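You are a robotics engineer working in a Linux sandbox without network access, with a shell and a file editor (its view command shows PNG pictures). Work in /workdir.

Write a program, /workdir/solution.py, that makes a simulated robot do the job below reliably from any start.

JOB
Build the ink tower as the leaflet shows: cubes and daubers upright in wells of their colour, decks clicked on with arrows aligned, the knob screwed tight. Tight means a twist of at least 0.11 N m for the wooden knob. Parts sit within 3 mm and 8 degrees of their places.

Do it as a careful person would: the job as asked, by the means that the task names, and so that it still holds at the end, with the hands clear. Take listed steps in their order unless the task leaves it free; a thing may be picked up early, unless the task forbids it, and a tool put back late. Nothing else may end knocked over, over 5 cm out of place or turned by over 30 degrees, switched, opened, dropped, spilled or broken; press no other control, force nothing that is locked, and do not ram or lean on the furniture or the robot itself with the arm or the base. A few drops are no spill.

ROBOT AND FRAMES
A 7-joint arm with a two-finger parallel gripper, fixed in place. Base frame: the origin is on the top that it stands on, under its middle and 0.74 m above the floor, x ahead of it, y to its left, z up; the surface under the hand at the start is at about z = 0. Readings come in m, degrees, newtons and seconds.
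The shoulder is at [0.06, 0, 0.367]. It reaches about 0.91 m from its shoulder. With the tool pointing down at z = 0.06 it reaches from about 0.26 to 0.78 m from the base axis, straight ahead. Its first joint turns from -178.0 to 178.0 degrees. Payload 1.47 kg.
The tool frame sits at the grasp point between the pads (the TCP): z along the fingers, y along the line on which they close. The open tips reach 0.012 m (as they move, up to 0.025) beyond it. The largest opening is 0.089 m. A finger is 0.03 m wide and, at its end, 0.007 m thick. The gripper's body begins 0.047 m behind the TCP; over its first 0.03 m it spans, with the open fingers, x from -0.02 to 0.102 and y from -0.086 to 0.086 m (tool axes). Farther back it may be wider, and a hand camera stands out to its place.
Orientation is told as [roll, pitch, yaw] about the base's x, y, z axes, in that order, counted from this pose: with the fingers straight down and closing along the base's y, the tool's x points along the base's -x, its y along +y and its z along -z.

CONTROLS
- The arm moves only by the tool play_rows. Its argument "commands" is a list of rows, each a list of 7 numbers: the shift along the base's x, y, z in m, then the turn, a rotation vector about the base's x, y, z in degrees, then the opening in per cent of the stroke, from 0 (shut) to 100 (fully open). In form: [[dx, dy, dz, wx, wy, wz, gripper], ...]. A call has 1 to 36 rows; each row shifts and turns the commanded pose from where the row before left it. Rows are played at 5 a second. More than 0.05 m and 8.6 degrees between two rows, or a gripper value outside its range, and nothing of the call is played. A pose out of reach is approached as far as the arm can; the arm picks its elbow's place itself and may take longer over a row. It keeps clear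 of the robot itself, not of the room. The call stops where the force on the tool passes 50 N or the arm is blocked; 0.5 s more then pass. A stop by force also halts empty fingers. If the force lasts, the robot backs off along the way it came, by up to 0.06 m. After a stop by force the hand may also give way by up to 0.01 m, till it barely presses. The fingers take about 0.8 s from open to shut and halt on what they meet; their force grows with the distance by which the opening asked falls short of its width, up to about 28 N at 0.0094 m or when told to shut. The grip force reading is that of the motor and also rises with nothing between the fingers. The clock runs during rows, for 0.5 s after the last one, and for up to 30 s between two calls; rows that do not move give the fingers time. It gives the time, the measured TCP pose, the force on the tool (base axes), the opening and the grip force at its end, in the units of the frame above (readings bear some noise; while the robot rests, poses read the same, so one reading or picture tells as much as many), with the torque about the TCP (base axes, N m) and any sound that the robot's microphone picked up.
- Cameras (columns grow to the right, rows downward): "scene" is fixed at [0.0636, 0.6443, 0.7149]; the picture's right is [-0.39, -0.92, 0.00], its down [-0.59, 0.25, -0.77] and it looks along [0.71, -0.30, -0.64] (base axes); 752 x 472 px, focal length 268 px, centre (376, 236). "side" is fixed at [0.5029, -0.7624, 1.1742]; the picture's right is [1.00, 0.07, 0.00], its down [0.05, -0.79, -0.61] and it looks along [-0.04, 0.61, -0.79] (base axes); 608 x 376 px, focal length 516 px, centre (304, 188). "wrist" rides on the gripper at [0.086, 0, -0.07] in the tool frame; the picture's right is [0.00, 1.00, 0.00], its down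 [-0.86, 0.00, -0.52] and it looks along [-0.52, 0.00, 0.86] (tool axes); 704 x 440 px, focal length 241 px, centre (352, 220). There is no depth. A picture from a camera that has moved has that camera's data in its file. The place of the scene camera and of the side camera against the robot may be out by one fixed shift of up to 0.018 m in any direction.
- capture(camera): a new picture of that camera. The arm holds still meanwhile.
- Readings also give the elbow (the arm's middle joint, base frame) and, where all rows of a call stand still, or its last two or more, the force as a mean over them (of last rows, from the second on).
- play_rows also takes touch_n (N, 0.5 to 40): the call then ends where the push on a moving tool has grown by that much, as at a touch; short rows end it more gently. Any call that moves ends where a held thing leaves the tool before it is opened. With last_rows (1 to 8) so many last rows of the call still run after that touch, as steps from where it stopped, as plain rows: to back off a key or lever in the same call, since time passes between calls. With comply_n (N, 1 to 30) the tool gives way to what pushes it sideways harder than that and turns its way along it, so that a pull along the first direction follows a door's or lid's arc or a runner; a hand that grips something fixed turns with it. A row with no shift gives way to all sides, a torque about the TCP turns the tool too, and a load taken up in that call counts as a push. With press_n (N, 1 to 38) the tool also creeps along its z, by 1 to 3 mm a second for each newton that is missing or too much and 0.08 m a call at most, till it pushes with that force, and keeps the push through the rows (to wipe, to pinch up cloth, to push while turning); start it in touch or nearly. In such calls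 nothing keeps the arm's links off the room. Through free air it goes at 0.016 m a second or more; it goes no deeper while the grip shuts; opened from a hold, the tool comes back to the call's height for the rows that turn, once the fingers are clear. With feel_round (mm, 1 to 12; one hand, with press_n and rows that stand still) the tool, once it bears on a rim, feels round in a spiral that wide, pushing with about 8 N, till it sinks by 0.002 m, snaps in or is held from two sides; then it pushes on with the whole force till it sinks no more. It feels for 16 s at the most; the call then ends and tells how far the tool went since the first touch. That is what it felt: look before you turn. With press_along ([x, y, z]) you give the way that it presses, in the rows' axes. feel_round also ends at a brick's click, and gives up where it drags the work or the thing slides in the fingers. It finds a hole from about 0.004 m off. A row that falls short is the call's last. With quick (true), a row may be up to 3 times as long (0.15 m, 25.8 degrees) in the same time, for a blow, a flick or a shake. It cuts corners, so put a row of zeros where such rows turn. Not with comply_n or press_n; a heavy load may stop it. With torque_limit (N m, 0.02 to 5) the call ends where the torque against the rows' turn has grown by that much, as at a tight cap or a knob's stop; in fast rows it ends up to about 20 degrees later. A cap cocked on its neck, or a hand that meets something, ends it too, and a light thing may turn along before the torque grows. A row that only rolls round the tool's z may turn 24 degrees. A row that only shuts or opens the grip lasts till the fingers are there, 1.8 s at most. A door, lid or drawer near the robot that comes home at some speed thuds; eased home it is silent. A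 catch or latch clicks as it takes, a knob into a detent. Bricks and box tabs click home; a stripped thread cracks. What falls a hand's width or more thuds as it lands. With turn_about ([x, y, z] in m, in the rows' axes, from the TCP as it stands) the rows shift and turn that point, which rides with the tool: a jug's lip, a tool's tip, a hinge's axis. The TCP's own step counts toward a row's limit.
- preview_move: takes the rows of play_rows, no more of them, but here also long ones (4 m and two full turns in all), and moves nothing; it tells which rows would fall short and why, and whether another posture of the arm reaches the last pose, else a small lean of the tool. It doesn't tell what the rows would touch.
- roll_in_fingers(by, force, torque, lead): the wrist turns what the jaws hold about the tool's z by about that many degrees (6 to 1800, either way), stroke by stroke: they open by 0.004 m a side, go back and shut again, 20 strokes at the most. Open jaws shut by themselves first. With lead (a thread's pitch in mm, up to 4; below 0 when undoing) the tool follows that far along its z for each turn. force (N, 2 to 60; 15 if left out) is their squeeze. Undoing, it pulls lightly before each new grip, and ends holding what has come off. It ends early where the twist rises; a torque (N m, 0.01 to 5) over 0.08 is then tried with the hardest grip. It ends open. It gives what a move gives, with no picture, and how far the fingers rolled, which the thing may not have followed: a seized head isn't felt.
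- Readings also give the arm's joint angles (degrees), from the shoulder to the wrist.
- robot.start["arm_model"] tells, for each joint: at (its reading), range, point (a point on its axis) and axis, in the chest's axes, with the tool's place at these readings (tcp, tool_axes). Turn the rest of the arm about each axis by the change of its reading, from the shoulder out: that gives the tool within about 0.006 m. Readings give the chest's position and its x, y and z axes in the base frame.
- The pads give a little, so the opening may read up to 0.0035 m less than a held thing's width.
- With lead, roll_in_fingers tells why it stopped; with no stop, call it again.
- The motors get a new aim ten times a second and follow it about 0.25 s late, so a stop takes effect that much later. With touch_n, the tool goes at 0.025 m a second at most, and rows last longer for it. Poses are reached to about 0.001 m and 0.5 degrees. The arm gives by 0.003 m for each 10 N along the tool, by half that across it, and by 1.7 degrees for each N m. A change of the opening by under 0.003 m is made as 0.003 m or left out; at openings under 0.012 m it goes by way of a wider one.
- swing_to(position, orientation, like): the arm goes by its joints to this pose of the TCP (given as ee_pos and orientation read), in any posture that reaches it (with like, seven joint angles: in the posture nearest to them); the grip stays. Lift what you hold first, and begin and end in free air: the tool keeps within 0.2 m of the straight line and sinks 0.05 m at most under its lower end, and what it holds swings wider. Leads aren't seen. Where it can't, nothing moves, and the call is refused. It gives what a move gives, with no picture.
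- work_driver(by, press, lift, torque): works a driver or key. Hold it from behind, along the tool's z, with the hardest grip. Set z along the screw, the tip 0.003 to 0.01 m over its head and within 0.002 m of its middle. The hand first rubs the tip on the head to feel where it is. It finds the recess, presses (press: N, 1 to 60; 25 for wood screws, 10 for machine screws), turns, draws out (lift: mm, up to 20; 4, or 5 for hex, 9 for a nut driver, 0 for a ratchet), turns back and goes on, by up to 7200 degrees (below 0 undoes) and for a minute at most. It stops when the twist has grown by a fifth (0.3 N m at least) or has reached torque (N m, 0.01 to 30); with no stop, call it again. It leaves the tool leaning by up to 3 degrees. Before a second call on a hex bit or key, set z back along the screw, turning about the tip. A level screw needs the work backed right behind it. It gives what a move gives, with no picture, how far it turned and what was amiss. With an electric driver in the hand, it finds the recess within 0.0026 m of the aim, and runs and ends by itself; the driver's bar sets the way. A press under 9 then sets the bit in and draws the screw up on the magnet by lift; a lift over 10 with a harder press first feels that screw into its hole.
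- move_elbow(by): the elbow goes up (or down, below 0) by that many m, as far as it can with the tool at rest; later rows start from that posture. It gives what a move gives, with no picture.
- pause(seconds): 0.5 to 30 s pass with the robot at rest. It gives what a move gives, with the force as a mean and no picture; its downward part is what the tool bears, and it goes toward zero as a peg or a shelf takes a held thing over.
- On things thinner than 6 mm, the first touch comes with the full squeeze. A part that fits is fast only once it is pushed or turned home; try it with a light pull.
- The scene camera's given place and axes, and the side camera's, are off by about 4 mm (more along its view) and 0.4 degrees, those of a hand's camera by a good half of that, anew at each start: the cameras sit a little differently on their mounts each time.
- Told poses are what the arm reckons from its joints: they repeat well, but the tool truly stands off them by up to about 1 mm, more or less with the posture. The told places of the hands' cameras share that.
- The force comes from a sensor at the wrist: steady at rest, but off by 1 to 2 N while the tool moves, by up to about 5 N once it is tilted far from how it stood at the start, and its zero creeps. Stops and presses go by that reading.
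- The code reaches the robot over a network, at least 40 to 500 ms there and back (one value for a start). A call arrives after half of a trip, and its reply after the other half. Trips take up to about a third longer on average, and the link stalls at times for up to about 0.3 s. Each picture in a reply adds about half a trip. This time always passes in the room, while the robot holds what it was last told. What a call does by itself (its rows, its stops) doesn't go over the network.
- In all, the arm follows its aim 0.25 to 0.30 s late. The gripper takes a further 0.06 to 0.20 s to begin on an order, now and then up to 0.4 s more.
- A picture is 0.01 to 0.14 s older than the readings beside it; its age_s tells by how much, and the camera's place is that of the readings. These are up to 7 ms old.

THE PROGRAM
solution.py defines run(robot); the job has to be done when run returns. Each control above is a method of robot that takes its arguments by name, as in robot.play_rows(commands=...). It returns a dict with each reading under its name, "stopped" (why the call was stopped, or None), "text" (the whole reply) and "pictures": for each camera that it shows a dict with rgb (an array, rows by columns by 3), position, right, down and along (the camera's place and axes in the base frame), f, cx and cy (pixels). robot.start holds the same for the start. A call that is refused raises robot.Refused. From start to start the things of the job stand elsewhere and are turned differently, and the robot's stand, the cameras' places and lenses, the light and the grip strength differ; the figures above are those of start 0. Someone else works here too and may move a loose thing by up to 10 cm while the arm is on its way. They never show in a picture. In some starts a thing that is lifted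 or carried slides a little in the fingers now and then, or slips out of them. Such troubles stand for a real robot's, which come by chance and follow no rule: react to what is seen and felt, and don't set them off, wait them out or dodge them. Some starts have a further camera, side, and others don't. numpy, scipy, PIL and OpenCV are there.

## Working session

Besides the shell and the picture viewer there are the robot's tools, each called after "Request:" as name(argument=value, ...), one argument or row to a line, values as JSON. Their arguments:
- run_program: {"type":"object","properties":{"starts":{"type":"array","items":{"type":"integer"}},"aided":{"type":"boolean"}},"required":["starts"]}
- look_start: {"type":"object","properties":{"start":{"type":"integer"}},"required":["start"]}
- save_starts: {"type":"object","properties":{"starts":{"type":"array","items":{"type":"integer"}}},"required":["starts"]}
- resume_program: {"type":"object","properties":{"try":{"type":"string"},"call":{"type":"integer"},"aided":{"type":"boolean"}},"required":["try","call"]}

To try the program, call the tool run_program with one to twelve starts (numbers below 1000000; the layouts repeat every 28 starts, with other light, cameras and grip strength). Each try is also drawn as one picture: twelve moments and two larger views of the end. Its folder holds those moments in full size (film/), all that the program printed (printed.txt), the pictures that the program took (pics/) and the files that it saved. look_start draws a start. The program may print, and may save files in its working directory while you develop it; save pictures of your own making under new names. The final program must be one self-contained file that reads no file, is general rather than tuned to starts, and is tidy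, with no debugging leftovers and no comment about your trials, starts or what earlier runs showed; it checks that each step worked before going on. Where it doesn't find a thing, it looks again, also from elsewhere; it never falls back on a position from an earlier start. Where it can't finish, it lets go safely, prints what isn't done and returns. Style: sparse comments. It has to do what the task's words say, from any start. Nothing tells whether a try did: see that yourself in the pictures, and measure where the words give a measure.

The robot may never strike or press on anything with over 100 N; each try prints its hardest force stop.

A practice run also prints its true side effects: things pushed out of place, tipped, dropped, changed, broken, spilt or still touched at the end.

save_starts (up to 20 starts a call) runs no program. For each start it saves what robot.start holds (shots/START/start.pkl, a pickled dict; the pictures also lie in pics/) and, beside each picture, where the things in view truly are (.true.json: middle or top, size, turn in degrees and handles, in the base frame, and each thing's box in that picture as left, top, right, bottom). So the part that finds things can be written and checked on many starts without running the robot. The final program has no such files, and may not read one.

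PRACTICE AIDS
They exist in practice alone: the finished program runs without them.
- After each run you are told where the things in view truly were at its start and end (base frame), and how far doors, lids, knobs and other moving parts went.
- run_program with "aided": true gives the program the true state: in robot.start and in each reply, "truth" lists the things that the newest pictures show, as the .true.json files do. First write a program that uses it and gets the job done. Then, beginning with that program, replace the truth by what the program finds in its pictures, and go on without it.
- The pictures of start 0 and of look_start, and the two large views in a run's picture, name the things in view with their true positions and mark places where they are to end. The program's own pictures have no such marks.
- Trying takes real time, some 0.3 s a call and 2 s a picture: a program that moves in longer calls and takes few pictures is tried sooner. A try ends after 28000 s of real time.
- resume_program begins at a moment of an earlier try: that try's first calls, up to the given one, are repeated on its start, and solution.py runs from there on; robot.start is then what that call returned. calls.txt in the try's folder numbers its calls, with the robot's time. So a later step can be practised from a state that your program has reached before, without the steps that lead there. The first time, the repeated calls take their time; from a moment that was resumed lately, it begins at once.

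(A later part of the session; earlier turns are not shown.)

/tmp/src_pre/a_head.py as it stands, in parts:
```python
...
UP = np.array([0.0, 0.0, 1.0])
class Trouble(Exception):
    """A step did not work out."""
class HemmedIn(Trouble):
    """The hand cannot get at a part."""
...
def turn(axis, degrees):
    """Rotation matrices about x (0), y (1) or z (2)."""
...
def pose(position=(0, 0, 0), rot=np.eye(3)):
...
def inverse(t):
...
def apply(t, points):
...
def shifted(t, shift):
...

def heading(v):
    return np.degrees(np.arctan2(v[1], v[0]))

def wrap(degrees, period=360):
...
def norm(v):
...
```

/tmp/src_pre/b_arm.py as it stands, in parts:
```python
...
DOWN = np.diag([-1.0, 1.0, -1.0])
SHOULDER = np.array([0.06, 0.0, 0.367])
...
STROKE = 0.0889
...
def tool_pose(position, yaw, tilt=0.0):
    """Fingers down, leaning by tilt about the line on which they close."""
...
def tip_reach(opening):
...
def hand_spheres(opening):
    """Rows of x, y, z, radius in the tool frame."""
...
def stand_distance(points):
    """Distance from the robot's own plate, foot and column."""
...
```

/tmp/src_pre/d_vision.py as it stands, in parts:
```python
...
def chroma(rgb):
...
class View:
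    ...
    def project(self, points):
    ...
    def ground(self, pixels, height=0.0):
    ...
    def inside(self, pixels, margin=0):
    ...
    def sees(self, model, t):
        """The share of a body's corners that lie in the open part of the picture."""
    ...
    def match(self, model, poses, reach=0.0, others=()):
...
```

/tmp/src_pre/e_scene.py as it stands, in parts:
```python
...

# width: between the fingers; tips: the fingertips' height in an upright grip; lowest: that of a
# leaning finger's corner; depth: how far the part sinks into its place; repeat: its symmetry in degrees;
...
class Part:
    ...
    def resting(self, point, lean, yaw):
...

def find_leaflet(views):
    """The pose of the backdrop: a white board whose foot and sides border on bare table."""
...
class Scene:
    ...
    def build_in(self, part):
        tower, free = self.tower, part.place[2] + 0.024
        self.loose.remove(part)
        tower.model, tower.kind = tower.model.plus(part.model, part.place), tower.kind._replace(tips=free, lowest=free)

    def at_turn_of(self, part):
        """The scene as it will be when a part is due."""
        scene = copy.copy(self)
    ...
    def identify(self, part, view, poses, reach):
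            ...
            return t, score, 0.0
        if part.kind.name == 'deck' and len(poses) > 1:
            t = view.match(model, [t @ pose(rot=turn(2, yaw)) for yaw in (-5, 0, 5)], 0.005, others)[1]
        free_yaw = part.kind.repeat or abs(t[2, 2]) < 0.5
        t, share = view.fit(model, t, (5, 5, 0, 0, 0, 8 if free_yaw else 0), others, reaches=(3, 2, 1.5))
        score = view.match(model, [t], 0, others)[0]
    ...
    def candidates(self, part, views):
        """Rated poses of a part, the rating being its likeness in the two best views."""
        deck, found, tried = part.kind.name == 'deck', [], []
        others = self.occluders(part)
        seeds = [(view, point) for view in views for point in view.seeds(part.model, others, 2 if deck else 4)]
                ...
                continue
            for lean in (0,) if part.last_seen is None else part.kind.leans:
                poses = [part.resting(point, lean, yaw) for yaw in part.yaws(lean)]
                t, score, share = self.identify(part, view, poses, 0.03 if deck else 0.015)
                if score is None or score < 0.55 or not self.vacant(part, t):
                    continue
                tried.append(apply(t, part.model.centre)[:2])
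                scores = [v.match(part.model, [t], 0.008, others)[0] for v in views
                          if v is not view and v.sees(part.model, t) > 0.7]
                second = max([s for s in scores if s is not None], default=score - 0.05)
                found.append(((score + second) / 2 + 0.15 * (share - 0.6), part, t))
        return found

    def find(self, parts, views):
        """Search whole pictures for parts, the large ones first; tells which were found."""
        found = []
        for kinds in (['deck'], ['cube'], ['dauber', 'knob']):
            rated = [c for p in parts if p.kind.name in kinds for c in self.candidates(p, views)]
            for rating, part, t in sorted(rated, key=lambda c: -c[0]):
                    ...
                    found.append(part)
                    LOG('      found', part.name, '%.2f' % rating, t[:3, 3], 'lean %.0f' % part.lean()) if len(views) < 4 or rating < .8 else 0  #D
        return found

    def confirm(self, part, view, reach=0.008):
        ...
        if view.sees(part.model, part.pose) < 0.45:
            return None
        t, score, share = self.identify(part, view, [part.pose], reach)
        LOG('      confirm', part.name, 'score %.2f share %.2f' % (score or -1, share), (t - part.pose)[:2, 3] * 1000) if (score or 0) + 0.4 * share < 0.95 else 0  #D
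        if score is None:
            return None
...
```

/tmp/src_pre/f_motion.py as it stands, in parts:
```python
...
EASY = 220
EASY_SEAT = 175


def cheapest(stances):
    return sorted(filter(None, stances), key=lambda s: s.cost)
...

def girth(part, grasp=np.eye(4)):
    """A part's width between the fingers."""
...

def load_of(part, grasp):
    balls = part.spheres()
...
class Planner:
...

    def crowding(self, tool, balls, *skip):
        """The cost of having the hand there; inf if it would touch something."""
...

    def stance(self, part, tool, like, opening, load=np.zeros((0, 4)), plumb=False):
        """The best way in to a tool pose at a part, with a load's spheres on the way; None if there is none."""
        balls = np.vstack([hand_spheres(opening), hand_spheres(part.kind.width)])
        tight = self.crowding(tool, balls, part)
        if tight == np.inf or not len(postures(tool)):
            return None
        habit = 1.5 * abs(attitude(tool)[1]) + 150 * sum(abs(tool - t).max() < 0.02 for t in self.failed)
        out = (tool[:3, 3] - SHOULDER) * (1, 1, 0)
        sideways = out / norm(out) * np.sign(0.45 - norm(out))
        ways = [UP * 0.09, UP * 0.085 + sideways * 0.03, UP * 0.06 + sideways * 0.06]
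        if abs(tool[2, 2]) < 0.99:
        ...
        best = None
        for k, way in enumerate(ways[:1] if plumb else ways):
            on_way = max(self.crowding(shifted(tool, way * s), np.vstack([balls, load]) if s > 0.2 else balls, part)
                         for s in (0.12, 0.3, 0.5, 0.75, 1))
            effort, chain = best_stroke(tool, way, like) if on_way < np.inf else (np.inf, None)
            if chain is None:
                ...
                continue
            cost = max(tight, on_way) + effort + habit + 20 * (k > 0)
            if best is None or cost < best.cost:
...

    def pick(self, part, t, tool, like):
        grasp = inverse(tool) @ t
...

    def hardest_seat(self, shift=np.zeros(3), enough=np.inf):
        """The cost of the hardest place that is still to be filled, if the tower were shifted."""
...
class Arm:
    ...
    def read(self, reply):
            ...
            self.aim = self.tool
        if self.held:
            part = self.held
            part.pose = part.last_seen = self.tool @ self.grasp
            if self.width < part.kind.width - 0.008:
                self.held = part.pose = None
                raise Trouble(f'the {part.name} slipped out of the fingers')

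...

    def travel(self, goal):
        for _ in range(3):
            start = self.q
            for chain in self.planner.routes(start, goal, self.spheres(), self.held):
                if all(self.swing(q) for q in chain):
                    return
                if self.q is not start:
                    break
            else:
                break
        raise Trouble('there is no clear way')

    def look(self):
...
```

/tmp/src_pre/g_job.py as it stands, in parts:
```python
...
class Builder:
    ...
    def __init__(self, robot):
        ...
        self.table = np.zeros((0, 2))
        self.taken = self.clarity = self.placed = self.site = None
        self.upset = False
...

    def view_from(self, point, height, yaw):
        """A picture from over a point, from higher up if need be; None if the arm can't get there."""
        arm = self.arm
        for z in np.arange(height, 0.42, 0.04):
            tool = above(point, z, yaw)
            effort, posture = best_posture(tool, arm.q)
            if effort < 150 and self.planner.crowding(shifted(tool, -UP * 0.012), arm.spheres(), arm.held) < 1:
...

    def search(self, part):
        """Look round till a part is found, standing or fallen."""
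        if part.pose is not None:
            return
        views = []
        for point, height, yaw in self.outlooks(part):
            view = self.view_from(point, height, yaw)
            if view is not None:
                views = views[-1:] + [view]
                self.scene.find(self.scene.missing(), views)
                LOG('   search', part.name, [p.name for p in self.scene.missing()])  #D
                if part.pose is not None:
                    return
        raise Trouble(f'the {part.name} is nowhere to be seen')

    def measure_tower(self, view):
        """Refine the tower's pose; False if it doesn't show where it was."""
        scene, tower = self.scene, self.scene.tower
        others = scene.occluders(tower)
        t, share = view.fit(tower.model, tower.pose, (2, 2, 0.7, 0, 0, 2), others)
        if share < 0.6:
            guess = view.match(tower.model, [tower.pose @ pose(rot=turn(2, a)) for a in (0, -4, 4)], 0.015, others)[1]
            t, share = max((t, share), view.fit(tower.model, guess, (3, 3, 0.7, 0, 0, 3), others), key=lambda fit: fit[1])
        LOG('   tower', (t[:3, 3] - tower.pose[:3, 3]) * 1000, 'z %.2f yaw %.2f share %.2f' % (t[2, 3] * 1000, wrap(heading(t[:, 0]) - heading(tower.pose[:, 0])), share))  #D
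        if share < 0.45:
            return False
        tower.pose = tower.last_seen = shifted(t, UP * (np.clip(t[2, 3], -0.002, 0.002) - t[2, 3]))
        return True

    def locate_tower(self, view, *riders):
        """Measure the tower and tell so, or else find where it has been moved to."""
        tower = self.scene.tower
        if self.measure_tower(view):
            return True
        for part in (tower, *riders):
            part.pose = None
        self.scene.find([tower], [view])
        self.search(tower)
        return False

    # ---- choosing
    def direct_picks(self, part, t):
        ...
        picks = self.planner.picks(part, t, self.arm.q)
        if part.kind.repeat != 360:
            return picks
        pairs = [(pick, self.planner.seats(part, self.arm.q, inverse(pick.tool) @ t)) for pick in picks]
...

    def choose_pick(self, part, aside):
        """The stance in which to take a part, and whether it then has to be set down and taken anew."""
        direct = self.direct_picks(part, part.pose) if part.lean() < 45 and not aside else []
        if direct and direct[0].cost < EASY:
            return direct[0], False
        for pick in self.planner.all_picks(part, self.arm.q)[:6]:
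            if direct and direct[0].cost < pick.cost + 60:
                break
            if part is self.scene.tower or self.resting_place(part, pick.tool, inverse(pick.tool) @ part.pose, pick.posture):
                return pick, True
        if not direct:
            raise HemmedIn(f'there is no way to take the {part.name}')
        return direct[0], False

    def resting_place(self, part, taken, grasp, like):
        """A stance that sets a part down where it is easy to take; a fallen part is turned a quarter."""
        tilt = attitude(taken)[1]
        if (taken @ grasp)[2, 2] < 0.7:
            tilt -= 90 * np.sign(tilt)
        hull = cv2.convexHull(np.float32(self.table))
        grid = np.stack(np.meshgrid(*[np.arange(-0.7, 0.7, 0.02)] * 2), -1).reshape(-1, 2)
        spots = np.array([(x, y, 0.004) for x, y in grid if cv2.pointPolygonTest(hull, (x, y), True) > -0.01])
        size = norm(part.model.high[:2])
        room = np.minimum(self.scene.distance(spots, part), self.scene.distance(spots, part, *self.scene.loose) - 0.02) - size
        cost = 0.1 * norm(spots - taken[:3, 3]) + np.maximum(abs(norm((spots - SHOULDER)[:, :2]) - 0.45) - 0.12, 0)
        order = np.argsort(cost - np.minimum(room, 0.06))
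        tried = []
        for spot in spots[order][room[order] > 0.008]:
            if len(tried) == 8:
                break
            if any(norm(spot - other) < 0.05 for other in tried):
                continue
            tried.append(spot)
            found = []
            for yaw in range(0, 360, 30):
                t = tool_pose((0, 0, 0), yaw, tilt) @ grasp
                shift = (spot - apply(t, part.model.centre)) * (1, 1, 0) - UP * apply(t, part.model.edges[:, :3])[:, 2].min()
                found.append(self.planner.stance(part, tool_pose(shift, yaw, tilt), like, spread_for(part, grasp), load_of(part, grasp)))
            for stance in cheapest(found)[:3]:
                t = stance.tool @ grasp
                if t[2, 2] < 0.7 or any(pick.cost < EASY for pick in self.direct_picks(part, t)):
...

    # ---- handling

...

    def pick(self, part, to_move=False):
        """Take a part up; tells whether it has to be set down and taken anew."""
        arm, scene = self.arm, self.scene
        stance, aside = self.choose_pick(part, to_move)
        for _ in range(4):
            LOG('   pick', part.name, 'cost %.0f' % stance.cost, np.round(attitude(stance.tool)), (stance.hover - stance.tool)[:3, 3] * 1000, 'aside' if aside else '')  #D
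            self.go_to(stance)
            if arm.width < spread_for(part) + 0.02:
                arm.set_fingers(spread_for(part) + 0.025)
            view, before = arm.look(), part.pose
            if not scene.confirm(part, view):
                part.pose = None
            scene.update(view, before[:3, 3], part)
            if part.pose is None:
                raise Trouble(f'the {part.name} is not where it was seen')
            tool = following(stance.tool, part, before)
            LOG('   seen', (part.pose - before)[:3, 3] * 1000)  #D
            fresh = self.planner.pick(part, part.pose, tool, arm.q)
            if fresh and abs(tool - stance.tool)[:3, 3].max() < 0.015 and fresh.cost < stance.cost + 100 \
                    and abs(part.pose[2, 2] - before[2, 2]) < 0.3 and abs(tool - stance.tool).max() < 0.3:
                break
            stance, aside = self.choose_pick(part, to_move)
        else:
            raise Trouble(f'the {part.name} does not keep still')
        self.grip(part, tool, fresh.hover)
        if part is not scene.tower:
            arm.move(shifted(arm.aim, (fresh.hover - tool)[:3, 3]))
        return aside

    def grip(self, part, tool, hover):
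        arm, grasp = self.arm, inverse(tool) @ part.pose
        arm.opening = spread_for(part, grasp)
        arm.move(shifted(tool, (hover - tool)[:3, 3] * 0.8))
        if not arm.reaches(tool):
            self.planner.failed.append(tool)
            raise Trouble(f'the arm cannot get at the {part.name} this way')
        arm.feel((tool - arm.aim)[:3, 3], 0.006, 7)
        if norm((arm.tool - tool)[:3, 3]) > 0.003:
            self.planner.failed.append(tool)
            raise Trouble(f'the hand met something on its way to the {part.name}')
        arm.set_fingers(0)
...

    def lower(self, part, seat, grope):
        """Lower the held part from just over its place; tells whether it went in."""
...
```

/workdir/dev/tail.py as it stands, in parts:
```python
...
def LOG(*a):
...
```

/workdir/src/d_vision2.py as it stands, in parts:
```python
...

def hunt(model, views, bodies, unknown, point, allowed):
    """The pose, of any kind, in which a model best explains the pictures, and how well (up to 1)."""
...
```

```bash
cd /workdir; grep -h -i 'left the' runs/016_start0/my.txt runs/016_start49/my.txt | cut -c1-200
python - <<'E'
def sub(p,pairs):
    s=open(p).read()
    for a,b in pairs:
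        assert s.count(a)==1,(p,a[:60],s.count(a))
        s=s.replace(a,b)
    open(p,'w').write(s)
def between(p,a,b,new):
    s=open(p).read(); i=s.index(a); j=s.index(b,i) if b else len(s)
    open(p,'w').write(s[:i]+new+s[j:])
sub('src/a_head.py',[('''def heading(v):''','''def align(a, b):
    """The least rotations that take unit vectors a to b."""
    axis = np.cross(a, b)
    angle = np.arctan2(norm(axis), (a * b).sum(-1))
    return Rotation.from_rotvec(axis * (angle / (norm(axis) + 1e-12))[..., None]).as_matrix()


def arc(cosine):
    return np.degrees(np.arccos(np.clip(cosine, -1, 1)))


def heading(v):''')])
between('src/d_vision2.py','def hunt(',None,'''class Hunt:
    """A search of some pictures for a model in any pose."""

    def __init__(self, model, views, bodies, unknown, point, allowed):
        self.model, self.allowed = model, allowed
        self.rng = np.random.default_rng(len(views))
        points, normal, area, colour = model.skin(self.rng)
        colours, colour = np.unique(colour, axis=0, return_inverse=True)
        self.skin = [np.float32(a) for a in (points - model.centre, normal, area)] + [colour.ravel()]
        self.evidence = [Evidence(view, colours, bodies, unknown, point) for view in views]
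        self.hints = np.vstack([e.hints(norm(chroma(colours)).argmax(), 4000 // len(views), self.rng) for e in self.evidence])

    def rate(self, rot, middle, detail):
        skin = [a[:detail] for a in self.skin]
        gain, size = sum(e.rate(rot, middle, *skin) for e in self.evidence)
        sunk = np.maximum(-(rot[:, 2] @ skin[0].T).min(1) - middle[:, 2] - 0.001, 0)
        return np.where(self.allowed(middle), gain - size * sunk / 0.02, -np.inf)

    def best(self, constrain=lambda rot, middle: (rot, middle)):
        """The best rating and its pose: many poses climb at random, and ever fewer are kept."""
        rng, radius = self.rng, self.model.radius
        quarter_turns = Rotation.create_group('O').as_matrix()
        rot = Rotation.random(len(self.hints), random_state=rng).as_matrix()
        rot, middle = constrain(rot, self.hints + rng.normal(0, 0.3 * radius, self.hints.shape))
        score = self.rate(rot, middle, 150)
        for keep, turned, detail, rounds, step in ((300, 0, 150, 30, 0.25), (40, 4, 400, 40, 0.12),
                                                   (16, 1, 900, 50, 0.08), (4, 0, None, 60, 0.03)):
            order = np.argsort(-score)
            rot, middle = constrain(np.vstack([rot[order[:keep]], *(r @ quarter_turns for r in rot[order[:turned]])]),
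                                    middle[np.r_[order[:keep], order[:turned].repeat(len(quarter_turns))]])
            score = self.rate(rot, middle, detail)
            for _ in range(rounds):
                leap = rng.normal(0, step, (2, len(rot), 3)) * rng.uniform(0, 1, (2, len(rot), 1))
                new_rot, new_middle = constrain(rot @ Rotation.from_rotvec(2 * leap[0]).as_matrix(), middle + radius * leap[1])
                new_score = self.rate(new_rot, new_middle, detail)
                better = new_score > score
                rot[better], middle[better], score[better] = new_rot[better], new_middle[better], new_score[better]
        k = score.argmax()
        return score[k], pose(middle[k], rot[k]) @ pose(-self.model.centre)
''')
p='src/e_scene.py'
between(p,'# width: between','def find_leaflet','''# width: between the fingers; hold: the heights between which the part has that width; tips: the
# fingertips' height in an upright grip; depth: how far the part sinks into its place;
# repeat: its symmetry in degrees, 0 if it is round; inks: the colours it comes in.
Kind = namedtuple('Kind', 'name width hold tips depth repeat inks')
CUBE = Kind('cube', 0.032, (0.002, 0.019), 0.0085, 0.006, 90, INKS)
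DAUBER = Kind('dauber', 0.0177, (0.002, 0.029), 0.013, 0.009, 0, ['pink', 'red', 'green', 'blue'])
KNOB = Kind('knob', 0.03, (0.014, 0.025), 0.012, 0.009, 0, ['wood'])
DECK = Kind('deck', 0.018, (0.015, 0.04), 0.02, 0.008, 360, None)


def yaw_of(t):
    """The heading of a standing or a fallen part."""
    return heading(t[:3, 2 if abs(t[2, 2]) < 0.7 else 0])


class Part:
    """A part, its pose if known, and the place in the tower where it belongs."""

    def __init__(self, name, kind, model, place=None):
        self.name, self.kind, self.model, self.place = name, kind, model, place
        self.is_deck = kind.name == 'deck'
        self.pose = self.last_seen = None
        self.tumbled = False

    def lose(self):
        """From now on it may lie in any way."""
        self.pose, self.tumbled = None, True

    def middle(self):
        return apply(self.pose, self.model.centre)

    def facing(self, v, ends=True):
        """Normals of the faces that lie nearest to these directions, in the part's frame."""
        side = v * (1, 1, 0)
        if self.kind.repeat:
            side = side * (np.arange(3) == abs(side).argmax(-1)[..., None])
        normal = np.where(ends & (abs(v[..., 2:]) > norm(side)[..., None]), v * UP, side)
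        return normal / norm(normal)[..., None]

    def upper_face(self, up):
        """The face that comes uppermost once the part is let go."""
        return UP + 0 * up if self.is_deck else self.facing(up)

    def laid(self, rot, middle):
        """Rotations and middles, brought to rest on the table."""
        up = self.upper_face(rot[:, 2])
        height = -(up @ (self.model.edges[::3, :3] - self.model.centre).T).min(1)
        return align(np.einsum('nij,nj->ni', rot, up), UP) @ rot, np.c_[middle[:, :2], height]

    def core(self):
        """Points round what comes between the fingers."""
        ring = (rectangle if self.kind.repeat else circle)(self.kind.width / 2)
        return np.array([(x, y, z) for x, y in ring for z in (self.kind.hold if self.is_deck else (0, self.model.high[2]))])

    def patch(self):
        """Points where the pads can get a hold."""
        across = np.linspace(-0.4, 0.4, 5) * self.kind.width if self.kind.repeat else [0]
        return np.array([(x, y, z) for x in across for y in across for z in np.linspace(*self.kind.hold, 12)])

    def spheres(self):
        """Rows of x, y, z, radius that stand in for the part while it is carried."""
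        low, high = self.model.low + 0.003, self.model.high - 0.003
        xs, ys = (np.linspace(low[k], high[k], int((high - low)[k] / 0.026) + 2) for k in (0, 1))
        zs = (low[2], high[2]) if self.tumbled and not self.is_deck else low[2:]
        return np.array([(x, y, z, 0.003) for x in xs for y in ys for z in zs])


def tower_parts():
    """The base, and the other parts in the leaflet's order."""
    base = Part('tower base', DECK._replace(hold=(0.025, 0.05)), deck_model(['pink', 'orange', 'red', 'purple'], 15, 51, 59))
    middle = Part('cube deck', DECK, deck_model(['yellow', 'green', 'teal', 'blue'], 5, 41, 49), UP * 0.051)
    top = Part('dauber deck', DECK._replace(hold=(0.025, 0.055), tips=0.028), deck_model(DAUBER.inks, 5, 56, 66, True), UP * 0.092)
    knob = Part('knob', KNOB, knob_model(), UP * 0.149)
    parts = []
    for level, floor, kind, model, above in ((base, 0.015, CUBE, cube_model, middle), (middle, 0.056, CUBE, cube_model, top),
                                             (top, 0.097, DAUBER, dauber_model, knob)):
        parts += [Part(f'{ink} {kind.name}', kind, model(ink), np.r_[corner * WELL_PITCH, floor])
                  for ink, corner in zip(level.model.inks, CORNERS)] + [above]
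    return base, parts


''')
sub(p,[('''        tower, free = self.tower, part.place[2] + 0.024
        self.loose.remove(part)
        tower.model, tower.kind = tower.model.plus(part.model, part.place), tower.kind._replace(tips=free, lowest=free)
''','''        self.loose.remove(part)
        self.tower.model = self.tower.model.plus(part.model, part.place)
        if part.is_deck:
            self.tower.kind = DECK._replace(hold=np.add(part.kind.hold, part.place[2]))
'''),
("if part.kind.name == 'deck' and len(poses) > 1:","if part.is_deck and len(poses) > 1:"),
('''        free_yaw = part.kind.repeat or abs(t[2, 2]) < 0.5
        t, share = view.fit(model, t, (5, 5, 0, 0, 0, 8 if free_yaw else 0), others, reaches=(3, 2, 1.5))''',
'''        t, share = view.fit(model, t, (5, 5, 0, 0, 0, 8 if part.kind.repeat else 0), others, reaches=(3, 2, 1.5))'''),
('''        """Rated poses of a part, the rating being its likeness in the two best views."""
        deck, found, tried = part.kind.name == 'deck', [], []
''','''        """Rated upright poses of a part, the rating being its likeness in the two best views."""
        deck, found, tried = part.is_deck, [], []
'''),
('''            for lean in (0,) if part.last_seen is None else part.kind.leans:
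                poses = [part.resting(point, lean, yaw) for yaw in part.yaws(lean)]
                t, score, share = self.identify(part, view, poses, 0.03 if deck else 0.015)
                if score is None or score < 0.55 or not self.vacant(part, t):
                    continue
                tried.append(apply(t, part.model.centre)[:2])
                scores = [v.match(part.model, [t], 0.008, others)[0] for v in views
                          if v is not view and v.sees(part.model, t) > 0.7]
                second = max([s for s in scores if s is not None], default=score - 0.05)
                found.append(((score + second) / 2 + 0.15 * (share - 0.6), part, t))
''','''            poses = [pose(point * (1, 1, 0), turn(2, yaw)) for yaw in range(0, part.kind.repeat or 1, 15)]
            t, score, share = self.identify(part, view, poses, 0.03 if deck else 0.015)
            if score is None or score < 0.55 or not self.vacant(part, t):
                continue
            tried.append(t[:2, 3])
            scores = [v.match(part.model, [t], 0.008, others)[0] for v in views
                      if v is not view and v.sees(part.model, t) > 0.7]
            second = max([s for s in scores if s is not None], default=score - 0.05)
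            found.append(((score + second) / 2 + 0.15 * (share - 0.6), part, t))
'''),
('''"""Search whole pictures for parts, the large ones first; tells which were found."""''','''"""Search whole pictures for standing parts, the large ones first."""'''),
("rated = [c for p in parts if p.kind.name in kinds for c in","rated = [c for p in parts if p.kind.name in kinds and not p.tumbled for c in"),
(", t[:3, 3], 'lean %.0f' % part.lean()) if len(views) < 4 or rating < .8 else 0  #D\n        return found\n",''', t[:3, 3]) if len(views) < 4 or rating < .8 else 0  #D

    def hunt(self, part, views, point, allowed):
        things = [(p.model, p.pose) for p in [self.tower] + self.loose if p.pose is not None and p is not part]
        return Hunt(part.model, views, things, self.backdrop + [self.stand], point, allowed)

    def likeness(self, part, t, views):
        scores = [view.match(part.model, [t], 0.003, self.occluders(part))[0] for view in views]
        return np.median([s for s in scores if s is not None] or [0])

    def glimpse(self, part, view, tried):
        """Where a picture seems to show a part in any pose, other than at these points; None if nowhere."""
        def fresh(points):
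            return np.all([norm(points) < 1.1] + [norm((points - p)[:, :2]) > 0.03 for p in tried], 0)

        score, t = self.hunt(part, [view], view.ground(view.centre), fresh).best()
        LOG('      glimpse', part.name, apply(t, part.model.centre) * 1000, '%.4f %.2f' % (score, self.likeness(part, t, [view])))  #D
        return apply(t, part.model.centre) if score > 0 and self.likeness(part, t, [view]) > 0.55 else None

    def find_tumbled(self, part, views, point):
        """Work out how a part lies near a point: flat on the table, or propped on something."""
        hunt = self.hunt(part, views, point, lambda points: norm((points - point)[:, :2]) < 0.08)
        (flat_score, flat), (free_score, free) = hunt.best(part.laid), hunt.best()
        propped = self.distance(apply(free, part.model.edges[:, :3]), part).min() < 0.004 and free_score > 1.1 * flat_score
        t = free if propped else flat
        LOG('      hunt', part.name, len(views), 'flat %.4f %.0f free %.4f %.0f' % (flat_score, arc(flat[2, 2]), free_score, arc(free[2, 2])), propped, apply(t, part.model.centre) * 1000, 'like %.2f' % self.likeness(part, t, views))  #D
        if max(flat_score, free_score) > 0 and self.likeness(part, t, views) > 0.6:
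            part.tumbled = propped or t[2, 2] < 0.9
            part.pose = part.last_seen = t if part.tumbled else pose(t[:3, 3] * (1, 1, 0), t[:3, :3])

    def at_home(self, part):
        """Whether a part that was found askew sits in its place after all, or just over it."""
        off = inverse(self.tower.pose @ pose(part.place)) @ part.pose
        raised = part.kind.depth + 0.002 if part.kind is KNOB else 0.003
        return norm(off[:2, 3]) < 0.003 and -0.003 < off[2, 3] < raised and arc(off[2, 2]) < 8 \\
            and abs(wrap(heading(off[:, 0]), part.kind.repeat or 1)) < 8
'''),
('''            return None
        t, score, share = self.identify(part, view, [part.pose], reach)''','''            return None
        if part.tumbled:
            return self.likeness(part, part.pose, [view]) > 0.5
        t, score, share = self.identify(part, view, [part.pose], reach)'''),
])
p='src/f_motion.py'
sub(p,[("EASY_SEAT = 175\n","EASY_SEAT = 175\nLEAN_COST = 4\nTILTS = np.arange(-55.0, 56.0)\n")])
between(p,'def girth(','def load_of','''def girth(part, grasp):
    """A part's width between the fingers."""
    return np.ptp(part.core() @ grasp[1, :3])


def spread_for(part, grasp):
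    """The opening with which the fingers go round a part."""
    return girth(part, grasp) + 0.014


def squared(part, grasp):
    """A part's pose in the tool frame once the jaws have squared it."""
    centre, rot = part.core().mean(0), grasp[:3, :3]
    rot = align(rot @ part.facing(rot[1], not part.is_deck), np.eye(3)[1]) @ rot
    return pose(apply(grasp, centre) * (1, 0, 1), rot) @ pose(-centre)


def grips(part, t):
    """Tool poses that take an upright part at pose t from straight above."""
    height = part.kind.tips + tip_reach(part.kind.width)
    return [t @ tool_pose(UP * height, yaw) for yaw in range(0, 360, 90 if part.kind.repeat else 30)]


def ways_down(part, grasp, offsets=np.zeros((1, 3))):
    """For offsets of a held part in the fingers, and all TILTS: the cost of resting it on the table so."""
    up = (turn(1, TILTS) @ DOWN)[:, 2]
    own = up @ grasp[:3, :3]
    face, balls = part.upper_face(own), hand_spheres(girth(part, grasp))
    off = arc((own * face).sum(1))
    hand = (up @ balls[:, :3].T - balls[:, 3] - 0.005 * (balls[:, 3] > 0.008)).min(1)
    gap = hand - (up @ apply(grasp, part.model.edges[:, :3]).T).min(1) - offsets @ up.T
    cost = LEAN_COST * arc(face[:, 2]) + 5 * off + 0.1 * abs(TILTS) + 20000 * np.maximum(0.004 - gap, 0)
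    return np.where((off < 13) & (gap > 0.001), cost, np.inf)


def holds(part, yaw, tilt):
    """Tool poses in one attitude whose pads hold a part as it lies: the best costs, one pose and its shifts."""
    tool = tool_pose(apply(part.pose, part.core().mean(0)), yaw, tilt)
    found = inverse(tool) @ part.pose
    grasp = squared(part, found)
    skew, width = arc(found[1, :3] @ grasp[1, :3]), girth(part, grasp)
    balls = hand_spheres(width)
    lowest = (apply(tool, balls[:, :3])[:, 2] - balls[:, 3])[balls[:, 3] < 0.008].min()
    shifts = np.array([(x, 0, z) for x in np.arange(-0.021, 0.022, 0.003) for z in np.arange(-0.012, 0.019, 0.003)])
    shifts = (shifts - UP * tip_reach(width)) @ tool[:3, :3].T
    shifts[:, 2] = np.maximum(shifts[:, 2], 0.003 - lowest)
    offsets = -shifts @ tool[:3, :3]
    x, _, z = np.moveaxis(apply(grasp, part.patch()) + offsets[:, None], -1, 0)
    covered = ((abs(x) < 0.014) & (abs(z - tip_reach(width) + 0.015) < 0.014)).mean(1)
    cost = 350 * np.maximum(0.55 - covered, 0) + 1500 * abs(offsets[:, 0]) + 2.5 * skew + 1.5 * abs(tilt)
    cost += ways_down(part, grasp, offsets).min(1) + np.where((covered < 0.2) | (skew > 32), np.inf, 0)
    best = np.argsort(cost)[:min(30, np.isfinite(cost).sum())]
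    return cost[best], tool, shifts[best]


def following(tool, part, before):
    """A grip that was planned for a part's former pose, moved along with the part."""
    yaw = wrap(yaw_of(part.pose) - yaw_of(before), part.kind.repeat or 1e-9)
    return pose(part.middle(), turn(2, yaw)) @ shifted(tool, -apply(before, part.model.centre))


''')
between(p,'    def crowding(','    def stance(','''    def crowding(self, tool, balls, *skip, shifts=np.zeros(3)):
        """The cost of having the hand there, or at each of some shifts; inf if it would touch something."""
        points, radii = apply(tool, balls[:, :3]) + shifts[..., None, :], balls[:, 3]
        body = radii > 0.008
        gap, lifted = (self.scene.distance(points + UP * z, *skip) - radii for z in (0, 0.005))
        gap = np.where(body, np.minimum(gap, points[..., 2] - radii), gap)
        stand = (stand_distance(points) - radii).min(-1)
        tight = (1 - np.where(body, gap / 0.018, lifted / 0.007)).max(-1)
        touches = (gap < np.where(body, 0.003, 0.001)).any(-1) | (stand < 0.018)
        return np.where(touches, np.inf, 250 * np.maximum(tight, 0) ** 2 + 6000 * np.maximum(0.032 - stand, 0))

''')
sub(p,[("    def stance(self, part, tool, like, opening, load=np.zeros((0, 4)), plumb=False):\n        \"\"\"The best way in to a tool pose at a part, with a load's spheres on the way; None if there is none.\"\"\"\n        balls = np.vstack([hand_spheres(opening), hand_spheres(part.kind.width)])\n",
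"    def stance(self, part, tool, grasp, like, seat=False):\n        \"\"\"The best way in to a tool pose that takes, leaves or seats a part; None if there is none.\"\"\"\n        opening = part.kind.width + 0.008 if seat else spread_for(part, grasp)\n        balls = np.vstack([hand_spheres(opening), hand_spheres(girth(part, squared(part, grasp)))])\n        loaded = balls if seat else np.vstack([balls, load_of(part, grasp)])\n"),
("habit = 1.5 * abs(attitude(tool)[1]) + 150 * sum(","habit = 150 * sum("),
("        sideways = out / norm(out) * np.sign(0.45 - norm(out))\n","        sideways = (out - tool[:3, 1] * (out @ tool[:3, 1])) / norm(out) * np.sign(0.45 - norm(out))\n"),
('''ways[:1] if plumb else ways):
            on_way = max(self.crowding(shifted(tool, way * s), np.vstack([balls, load]) if s > 0.2 else balls, part)
                         for s in (0.12, 0.3, 0.5, 0.75, 1))
''','''ways[:1] if seat else ways):
            on_way = max(self.crowding(shifted(tool, way * 0.12), balls, part),
                         self.crowding(tool, loaded, part, shifts=np.outer((0.3, 0.5, 0.75, 1), way)).max())
'''),
("cost = max(tight, on_way) + effort","cost = float(max(tight, on_way)) + effort"),
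])
between(p,'    def pick(self','    def hardest_seat','''    def picks(self, part, t, like):
        """Stances that take an upright part at pose t from straight above, the best first."""
        return cheapest(self.stance(part, tool, inverse(tool) @ t, like) for tool in grips(part, t))

    def all_picks(self, part, like):
        """Stances that take a part in any grip, the best first; the more upright it can then be set down, the better."""
        options = [holds(part, yaw_of(part.pose) + yaw, sign * tilt) for yaw in range(0, 360, 15)
                   for tilt in (0, 15, 25, 33, 40, 47, 54) for sign in (1, -1)[:1 + (tilt > 0)]]
        found = []
        for cost, tool, shifts in sorted((o for o in options if len(o[0])), key=lambda o: o[0][0]):
            if len(found) >= 4 and found[3].cost < cost[0] + 120:
                break
            balls = hand_spheres(spread_for(part, inverse(tool) @ part.pose))
            points = apply(inverse(part.pose), apply(tool, balls[:, :3]) + shifts[:, None])
            cost = np.where((part.model.distance(points) - balls[:, 3]).min(1) > 0.002, cost, np.inf)
            total = cost + self.crowding(tool, balls, part, shifts=shifts)
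            k = total.argmin()
            tool = shifted(tool, shifts[k])
            stance = self.stance(part, tool, inverse(tool) @ part.pose, like) if total[k] < np.inf else None
            found = cheapest(found + [stance and stance._replace(cost=stance.cost + cost[k])])
        return found

    def seats(self, part, like, grasp=None):
        """Stances that put a part into its place, the best first; a deck's grasp leaves only one."""
        t = self.scene.tower.pose @ pose(part.place)
        tools = [t @ inverse(grasp)] if part.is_deck and grasp is not None else grips(part, t)
        found = filter(None, (self.stance(part, tool, inverse(tool) @ t, like, seat=True) for tool in tools))
        return cheapest(s._replace(cost=s.cost + 400 * (s.tool[:2, 0] @ (t - self.scene.tower.pose)[:2, 3])
                                   + (part.kind is KNOB) * max(s.posture[6] - 30, 0)) for s in found)

''')
sub(p,[('''            if self.width < part.kind.width - 0.008:
                self.held = part.pose = None
''','''            if self.width < 0.008 or 'left the tool' in (reply['stopped'] or ''):
                self.held = None
                part.lose()
'''),
('''        if self.held:
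            load = self.held.spheres()
            balls = np.vstack([balls, np.c_[apply(self.grasp, load[:, :3]), load[:, 3]]])
        return balls
''','''        return np.vstack([balls, load_of(self.held, self.grasp)]) if self.held else balls
'''),
('''    def travel(self, goal):
        for _ in range(3):
            start = self.q
            for chain in self.planner.routes(start, goal, self.spheres(), self.held):
                if all(self.swing(q) for q in chain):
                    return
                if self.q is not start:
                    break
            else:
                break
        raise Trouble('there is no clear way')
''','''    def trace(self, goal):
        """Take the tool by straight steps along the way that the joints would take to a posture."""
        for q in np.linspace(self.q, goal, int(abs(goal - self.q).max() / 20) + 2)[1:]:
            self.move(pose_of(q), slack=0.01)

    def travel(self, goal):
        chain = next(self.planner.routes(self.q, goal, self.spheres(), self.held), None)
        if chain is None:
            raise Trouble('there is no clear way')
        for q in chain:
            if not self.swing(q):
                self.trace(q)
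'''),
])
E
```

```text
(no output)
```

```bash
cd /workdir/dev; python - <<'E'
from st import *
for n in ('016_start49','016_start0'):
    L=readlog('../runs/'+n)
    for i,(nm,kw,o) in enumerate(L):
        if isinstance(o,dict) and o.get('stopped') and 'touch' not in o['stopped'][:60] and 'left' in o['stopped']: print(n,i,nm,o['stopped'],o['width'],o.get('heard'))
    print({(o['stopped'] or '')[:50] for nm,kw,o in L if isinstance(o,dict) and 'stopped' in o and not re.search(r'\d',(o['stopped'] or '')[:50])})
E
```

```text
016_start49 77 play_rows stopped in row 4: the held thing left the tool; the commanded pose is now the measured one 0.0 None
{''}
016_start0 538 play_rows stopped in row 4: the held thing left the tool; the commanded pose is now the measured one 0.0 None
{''}
```

```bash
cd /workdir; cat > /tmp/ed.py <<'E'
def sub(p,pairs):
    s=open(p).read()
    for a,b in pairs:
        assert s.count(a)==1,(p,a[:60],s.count(a))
        s=s.replace(a,b)
    open(p,'w').write(s)
def between(p,a,b,new):
    s=open(p).read(); i=s.index(a); j=s.index(b,i) if b else len(s)
    open(p,'w').write(s[:i]+new+s[j:])
E
cp /tmp/ed.py dev/ed.py; cat src/d_vision2.py >> src/d_vision.py; rm src/d_vision2.py
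python - <<'E'
import sys; sys.path.insert(0,'/workdir/dev')
from ed import *
p='src/g_job.py'
sub(p,[("self.taken = self.clarity = self.placed = self.site = None","self.clarity = self.placed = self.site = None"),
("            tool = above(point, z, yaw)\n","            tool = above(point, z, yaw, reach=[np.interp(z, (0.08, 0.2), ends) for ends in ((0.24, 0.3), (0.72, 0.6))])\n"),
("np.arange(height, 0.42, 0.04)","np.arange(height, 0.42, 0.03)"),
])
between(p,'    def search(self','    def locate_tower','''    def search(self, part):
        """Look round till a part is found, standing or tumbled."""
        if part.pose is not None:
            return
        scene, views, tried = self.scene, [], []
        for point, height, yaw in self.outlooks(part):
            view = self.view_from(point, height, yaw)
            if view is None:
                continue
            views = views[-1:] + [view]
            scene.find(scene.missing(), views)
            LOG('   search', part.name, [p.name for p in scene.missing()])  #D
            if part.pose is None and part is not scene.tower and len(tried) < 6:
                scene.update(view, point, self.arm.held)
                spot = scene.glimpse(part, view, tried)
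                if spot is not None and part.pose is None:
                    tried.append(spot)
                    self.examine(part, spot)
            if part.pose is not None:
                return
        raise Trouble(f'the {part.name} is nowhere to be seen')

    def examine(self, part, point):
        """Look closely from all sides at a part that may lie in any way near a point."""
        scene, views = self.scene, []
        part.lose()
        for yaw in self.quarters(point):
            view = self.view_from(point - turn(2, yaw)[:, 0] * 0.04, point[2] + 0.04 + 1.2 * part.model.radius, yaw, STROKE)
            if view is not None and view.inside(view.project(point)[0], 15):
                scene.update(view, point)
                views.append(view)
        if len(views) > 1:
            if scene.tower.pose is not None and norm((scene.tower.middle() - point)[:2]) < 0.13:
                self.measure_tower(max(views, key=lambda v: v.sees(scene.tower.model, scene.tower.pose)))
            scene.find_tumbled(part, views, point)

    def measure_tower(self, view):
        """Refine the tower's pose; False if it doesn't show where it was."""
        scene, tower = self.scene, self.scene.tower
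        others = scene.occluders(tower)
        t, share = view.fit(tower.model, tower.pose, (2, 2, 0.7, 0, 0, 2), others)
        if share < 0.6:
            guess = view.match(tower.model, [tower.pose @ pose(rot=turn(2, a)) for a in (0, -4, 4)], 0.015, others)[1]
            t, share = max((t, share), view.fit(tower.model, guess, (3, 3, 0.7, 0, 0, 3), others), key=lambda fit: fit[1])
        LOG('   tower', (t[:3, 3] - tower.pose[:3, 3]) * 1000, 'z %.2f yaw %.2f share %.2f' % (t[2, 3] * 1000, wrap(heading(t[:, 0]) - heading(tower.pose[:, 0])), share))  #D
        if share < (0.45 if norm((t - tower.pose)[:2, 3]) < 0.003 else 0.55):
            score, t = view.match(tower.model, [tower.pose], 0.015, others)
            LOG('   tower match', score, (t[:3, 3] - tower.pose[:3, 3]) * 1000)  #D
            return (score or 0) > 0.7 and norm((t - tower.pose)[:2, 3]) < 0.003
        tower.pose = tower.last_seen = shifted(t, UP * (np.clip(t[2, 3], -0.002, 0.002) - t[2, 3]))
        return True

''')
sub(p,[("    def view_from(self, point, height, yaw):","    def view_from(self, point, height, yaw, opening=0.0):"),
('''        arm = self.arm
        for z in np.arange(height''','''        arm = self.arm
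        if arm.width < opening - 0.005:
            arm.set_fingers(opening)
        for z in np.arange(height'''),
("        if part.kind.repeat != 360:\n            return picks","        if not part.is_deck:\n            return picks"),
])
between(p,'    def choose_pick(','    # ---- handling','''    def choose_pick(self, part, aside):
        """The stance in which to take a part, and whether it then has to be set down and taken anew."""
        direct = [] if part.tumbled or aside else self.direct_picks(part, part.pose)
        if direct and direct[0].cost < EASY:
            return direct[0], False
        for pick in self.planner.all_picks(part, self.arm.q)[:6]:
            if direct and direct[0].cost < pick.cost + 60:
                break
            if part is self.scene.tower or self.resting_place(part, squared(part, inverse(pick.tool) @ part.pose), pick.posture):
                return pick, True
        if not direct:
            raise HemmedIn(f'there is no way to take the {part.name}')
        return direct[0], False

    def free_spots(self, part):
        """Some places on the table with room for a part, the best first."""
        hull = cv2.convexHull(np.float32(self.table))
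        grid = np.stack(np.meshgrid(*[np.arange(-0.7, 0.7, 0.02)] * 2), -1).reshape(-1, 2)
        spots = np.array([(x, y, 0.004) for x, y in grid if cv2.pointPolygonTest(hull, (x, y), True) > -0.01])
        room = np.minimum(self.scene.distance(spots, part), self.scene.distance(spots, part, *self.scene.loose) - 0.02)
        room -= norm(part.model.high[:2])
        cost = 0.1 * norm(spots - part.middle()) + np.maximum(abs(norm((spots - SHOULDER)[:, :2]) - 0.45) - 0.12, 0)
        order = np.argsort(cost - np.minimum(room, 0.08 if part.tumbled else 0.06))
        chosen = []
        for spot in spots[order][room[order] > 0.008]:
            if len(chosen) < 8 and all(norm(spot - other) > 0.05 for other in chosen):
                chosen.append(spot)
        return chosen

    def resting_place(self, part, grasp, like):
        """A stance that sets a held part down, as upright as can be, where it is easy to take anew."""
        cost = ways_down(part, grasp)[0]
        if cost.min() == np.inf:
            return None
        for spot in self.free_spots(part):
            found = []
            for yaw in range(0, 360, 30):
                tool = tool_pose((0, 0, 0), yaw, TILTS[cost.argmin()])
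                points = apply(tool @ grasp, part.model.edges[:, :3])
                tool = shifted(tool, (spot - points.mean(0)) * (1, 1, 0) - UP * points[:, 2].min())
                found.append(self.planner.stance(part, tool, grasp, like))
            for stance in cheapest(found)[:3]:
                if self.easy_to_take(part, stance.tool @ grasp):
                    return stance
        return None

    def easy_to_take(self, part, t):
        """Whether a part let go at this pose could be taken upright, or else be turned further up."""
        before, part.pose = part.pose, part.settled(t)
        lean = arc(part.pose[2, 2])
        picks = self.planner.all_picks(part, self.arm.q) if lean > 45 else self.direct_picks(part, part.pose)
        part.pose = before
        return bool(picks) and picks[0].cost < (LEAN_COST * lean if lean > 45 else EASY)

''')
between(p,'    def pick(self','    def lower(','''    def pick(self, part, to_move=False):
        """Take a part up; tells whether it has to be set down and taken anew."""
        arm, scene = self.arm, self.scene
        stance, aside = self.choose_pick(part, to_move)
        for _ in range(4):
            LOG('   pick', part.name, 'cost %.0f' % stance.cost, np.round(attitude(stance.tool)), (stance.hover - stance.tool)[:3, 3] * 1000, 'aside' if aside else '')  #D
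            self.go_to(stance)
            if arm.width < part.kind.width + 0.034:
                arm.set_fingers(part.kind.width + 0.039)
            view, before = arm.look(), part.pose
            if scene.confirm(part, view) in ([False] if part.tumbled else [False, None]):
                part.pose = None
            scene.update(view, before[:3, 3], part)
            if part.pose is None:
                raise Trouble(f'the {part.name} is not where it was seen')
            tool = following(stance.tool, part, before)
            LOG('   seen', (part.pose - before)[:3, 3] * 1000)  #D
            fresh = self.planner.stance(part, tool, inverse(tool) @ part.pose, arm.q)
            if fresh and abs(tool - stance.tool)[:3, 3].max() < 0.015 and abs(tool - stance.tool).max() < 0.3 \\
                    and fresh.cost < stance.cost + 100:
                break
            stance, aside = self.choose_pick(part, to_move)
        else:
            raise Trouble(f'the {part.name} does not keep still')
        self.grip(part, tool, fresh.hover)
        if not aside:
            self.measure_grasp()
        if part is not scene.tower:
            self.lift(part, (fresh.hover - tool)[:3, 3])
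        return aside

    def grip(self, part, tool, hover):
        arm, found = self.arm, inverse(tool) @ part.pose
        arm.opening = spread_for(part, found)
        arm.move(shifted(tool, (hover - tool)[:3, 3] * 0.8))
        if not arm.reaches(tool):
            self.planner.failed.append(tool)
            raise Trouble(f'the arm cannot get at the {part.name} this way')
        arm.feel((tool - arm.aim)[:3, 3], 0.006, 7)
        grasp = squared(part, shifted(found, (inverse(tool) @ part.pose - inverse(arm.tool) @ part.pose)[:3, 3] * (-1, 0, -1)))
        if norm((arm.tool - tool)[:3, 3]) < 0.003:
            arm.set_fingers(0)
        least = 0.55 * girth(part, grasp) if part.tumbled else girth(part, grasp) - 0.0025
        if not least < arm.width < girth(part, found) + 0.003:
            self.planner.failed.append(tool)
            if part is not self.scene.tower:
                part.lose()
            raise Trouble(f'the fingers did not get a proper hold of the {part.name}')
        arm.held, arm.grasp = part, grasp
        arm.read(arm.reply)

    def lift(self, part, way):
        """Lift the gripped part; one that has tumbled may have got stuck, or even gone home."""
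        arm, goal = self.arm, shifted(self.arm.aim, way)
        home = part.tumbled and self.scene.at_home(part)
        if part.tumbled and arm.feel(way * 0.012 / norm(way), 0.001, 6):
            self.let_go(way)
            self.placed = part if home else None
            part.lose()
            raise Trouble(f'the {part.name} sticks where it lies')
        arm.move(goal)

    def fit_in_hand(self, view, drop, spread):
        """The held part's pose in the tool frame, sought this far down, and the share of its edges that show."""
        arm = self.arm
        t, share = view.fit(arm.held.model, shifted(arm.tool @ arm.grasp, -UP * drop), spread,
                            self.scene.occluders(arm.held), turn(2, attitude(arm.tool)[0]), (3, 2, 1.5))
        return inverse(arm.tool) @ t, share

    def measure_grasp(self):
        """See just where the gripped part, still on the table, sits between the fingers."""
        arm = self.arm
        grasp, self.clarity = self.fit_in_hand(arm.look(), 0, (2, 0.3, 0, 0, 0, 0.3 if arm.held.kind.repeat else 0))
        LOG('   gripped', (grasp - arm.grasp)[:3, 3] * 1000, 'share %.2f' % self.clarity)  #D
        arm.grasp = grasp

    def follow_slide(self, view):
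        """Allow for it if the held part has slid down in the fingers."""
        arm = self.arm
        fits = [self.fit_in_hand(view, drop, (0.2, 0.2, 1.5, 0, 0, 0)) for drop in (0, 0.003, 0.006, 0.009)]
        grasp, share = max(fits, key=lambda fit: fit[1])
        LOG('   in hand', (grasp - arm.grasp)[:3, 3] * 1000, 'share %.2f' % share, arm.width)  #D
        if (grasp - arm.grasp)[2, 3] > 0.0018 and share > max(0.25, 0.6 * self.clarity):
            arm.grasp[2, 3] = grasp[2, 3]
            arm.read(arm.reply)
            LOG('   SLID')  #D

    def let_go(self, way, gap=0.008):
        arm = self.arm
        arm.held = None
        arm.set_fingers(arm.width + gap)
        arm.move(shifted(arm.aim, way))

    def set_down(self):
        """Put the held part on the table, where it is easy to take."""
        arm, part = self.arm, self.arm.held
        for _ in range(3):
            stance = self.resting_place(part, arm.grasp, arm.q)
            if stance is None:
                raise Trouble(f'there is no room to set the {part.name} down')
            LOG('   set down', stance.tool[:3, 3], np.round(attitude(stance.tool)), 'lean %.0f' % arc((stance.tool @ arm.grasp)[2, 2]))  #D
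            self.go_to(stance)
            self.scene.update(arm.look(), stance.tool[:3, 3], part)
            balls = np.vstack([hand_spheres(arm.width + 0.014), load_of(part, arm.grasp)])
            if self.planner.crowding(stance.tool, balls, part) < np.inf:
                break
        else:
            raise Trouble(f'there is no room to set the {part.name} down')
        way = (stance.hover - stance.tool)[:3, 3]
        arm.move(shifted(stance.tool, way * 0.4))
        arm.feel(-way * 0.4 - UP * 0.004, 0.003, 3)
        LOG('   rested', (arm.tool - stance.tool)[:3, 3] * 1000)  #D
        if arm.tool[2, 3] > stance.tool[2, 3] + 0.025:
            raise Trouble(f'the {part.name} met something above the table')
        self.let_go(way, 0.014)
        part.pose = part.last_seen = part.settled(part.pose)
        if part.tumbled:
            self.examine(part, part.middle())

    def approach(self, part):
        """Bring the held part over its place and measure the tower; tells how the tool is to be turned."""
        arm, tower = self.arm, self.scene.tower
        for _ in range(3):
            seats = self.planner.seats(part, arm.q, arm.grasp)
            if not seats:
                raise Trouble(f'there is no way to bring the {part.name} to its place')
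            LOG('   seat cost %.0f' % seats[0].cost)  #D
            planned, hover = tower.pose, seats[0].hover
            # A deck would hide the tower from straight above.
            view = part.is_deck and self.view_from(apply(hover, (-0.06, 0, 0)), hover[2, 3], attitude(hover)[0])
            if not view:
                self.go_to(seats[0])
                view = arm.look()
            self.follow_slide(view)
            if self.locate_tower(view):
                return (tower.pose @ inverse(planned) @ seats[0].tool)[:3, :3]
        raise Trouble('the tower cannot be measured')

    def insert(self, part):
        """Bring the held part into its place."""
        arm, tower = self.arm, self.scene.tower

        def seat(height=0.0):
            return pose(apply(tower.pose, part.place + UP * height) - rot @ arm.grasp[:3, 3], rot)

        for attempt in range(3):
            rot = self.approach(part)
            arm.move(seat(part.kind.depth + 0.065))
            arm.move(seat(part.kind.depth + 0.02))
            view = arm.look()
            self.follow_slide(view)
            if part.is_deck or self.measure_tower(view) or attempt:
                if self.lower(part, seat(), attempt == 2):
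                    return
            arm.move(shifted(arm.aim, UP * (seat(0.08) - arm.aim)[2, 3]))
        raise Trouble(f'the {part.name} does not go into its place')

''')
E
grep -n "def lower" -A 24 src/g_job.py | head -40
```

```text
378:    def lower(self, part, seat, grope):
379-        """Lower the held part from just over its place; tells whether it went in."""
380-        arm = self.arm
381-        for height in (0.002, 0.0015):
382-            error = (seat - arm.tool)[:3, 3]
383-            if norm(error[:2]) > 0.0003:
384-                arm.move(pose(arm.aim[:3, 3] + error + UP * (part.kind.depth + height), seat[:3, :3]))
385-        LOG('   aligned', (arm.tool - seat)[:3, 3] * 1000)  #D
386-        arm.feel(UP * (seat[2, 3] - 0.003 - arm.tool[2, 3]), 0.002, 4)
387-        LOG('   touched', (arm.tool - seat)[:3, 3] * 1000, 'tool frame', (inverse(seat) @ arm.tool)[:2, 3] * 1000)  #D
388-        if part.kind is KNOB:
389-            arm.press(5, 6, roll=120)
390-            return self.is_fast()
391-        if arm.tool[2, 3] - seat[2, 3] > 0.001:
392-            arm.press(8)
393-            LOG('   pushed', (arm.tool - seat)[:3, 3] * 1000)  #D
394-        if grope and arm.tool[2, 3] - seat[2, 3] > part.kind.depth - 0.001:
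395-            arm.press(10, feel_round=3)
396-            LOG('   felt', (arm.tool - seat)[:3, 3] * 1000)  #D
397-        if part.kind.name == 'deck':
398-            return arm.tool[2, 3] - seat[2, 3] < 0.004 and ('snap' in arm.press(25, 8) or 'snap' in arm.press(36, 8) or self.is_fast())
399-        return arm.tool[2, 3] - seat[2, 3] < 0.002
400-
401-    def is_fast(self):
402-        """Whether the held part withstands a light pull."""
```

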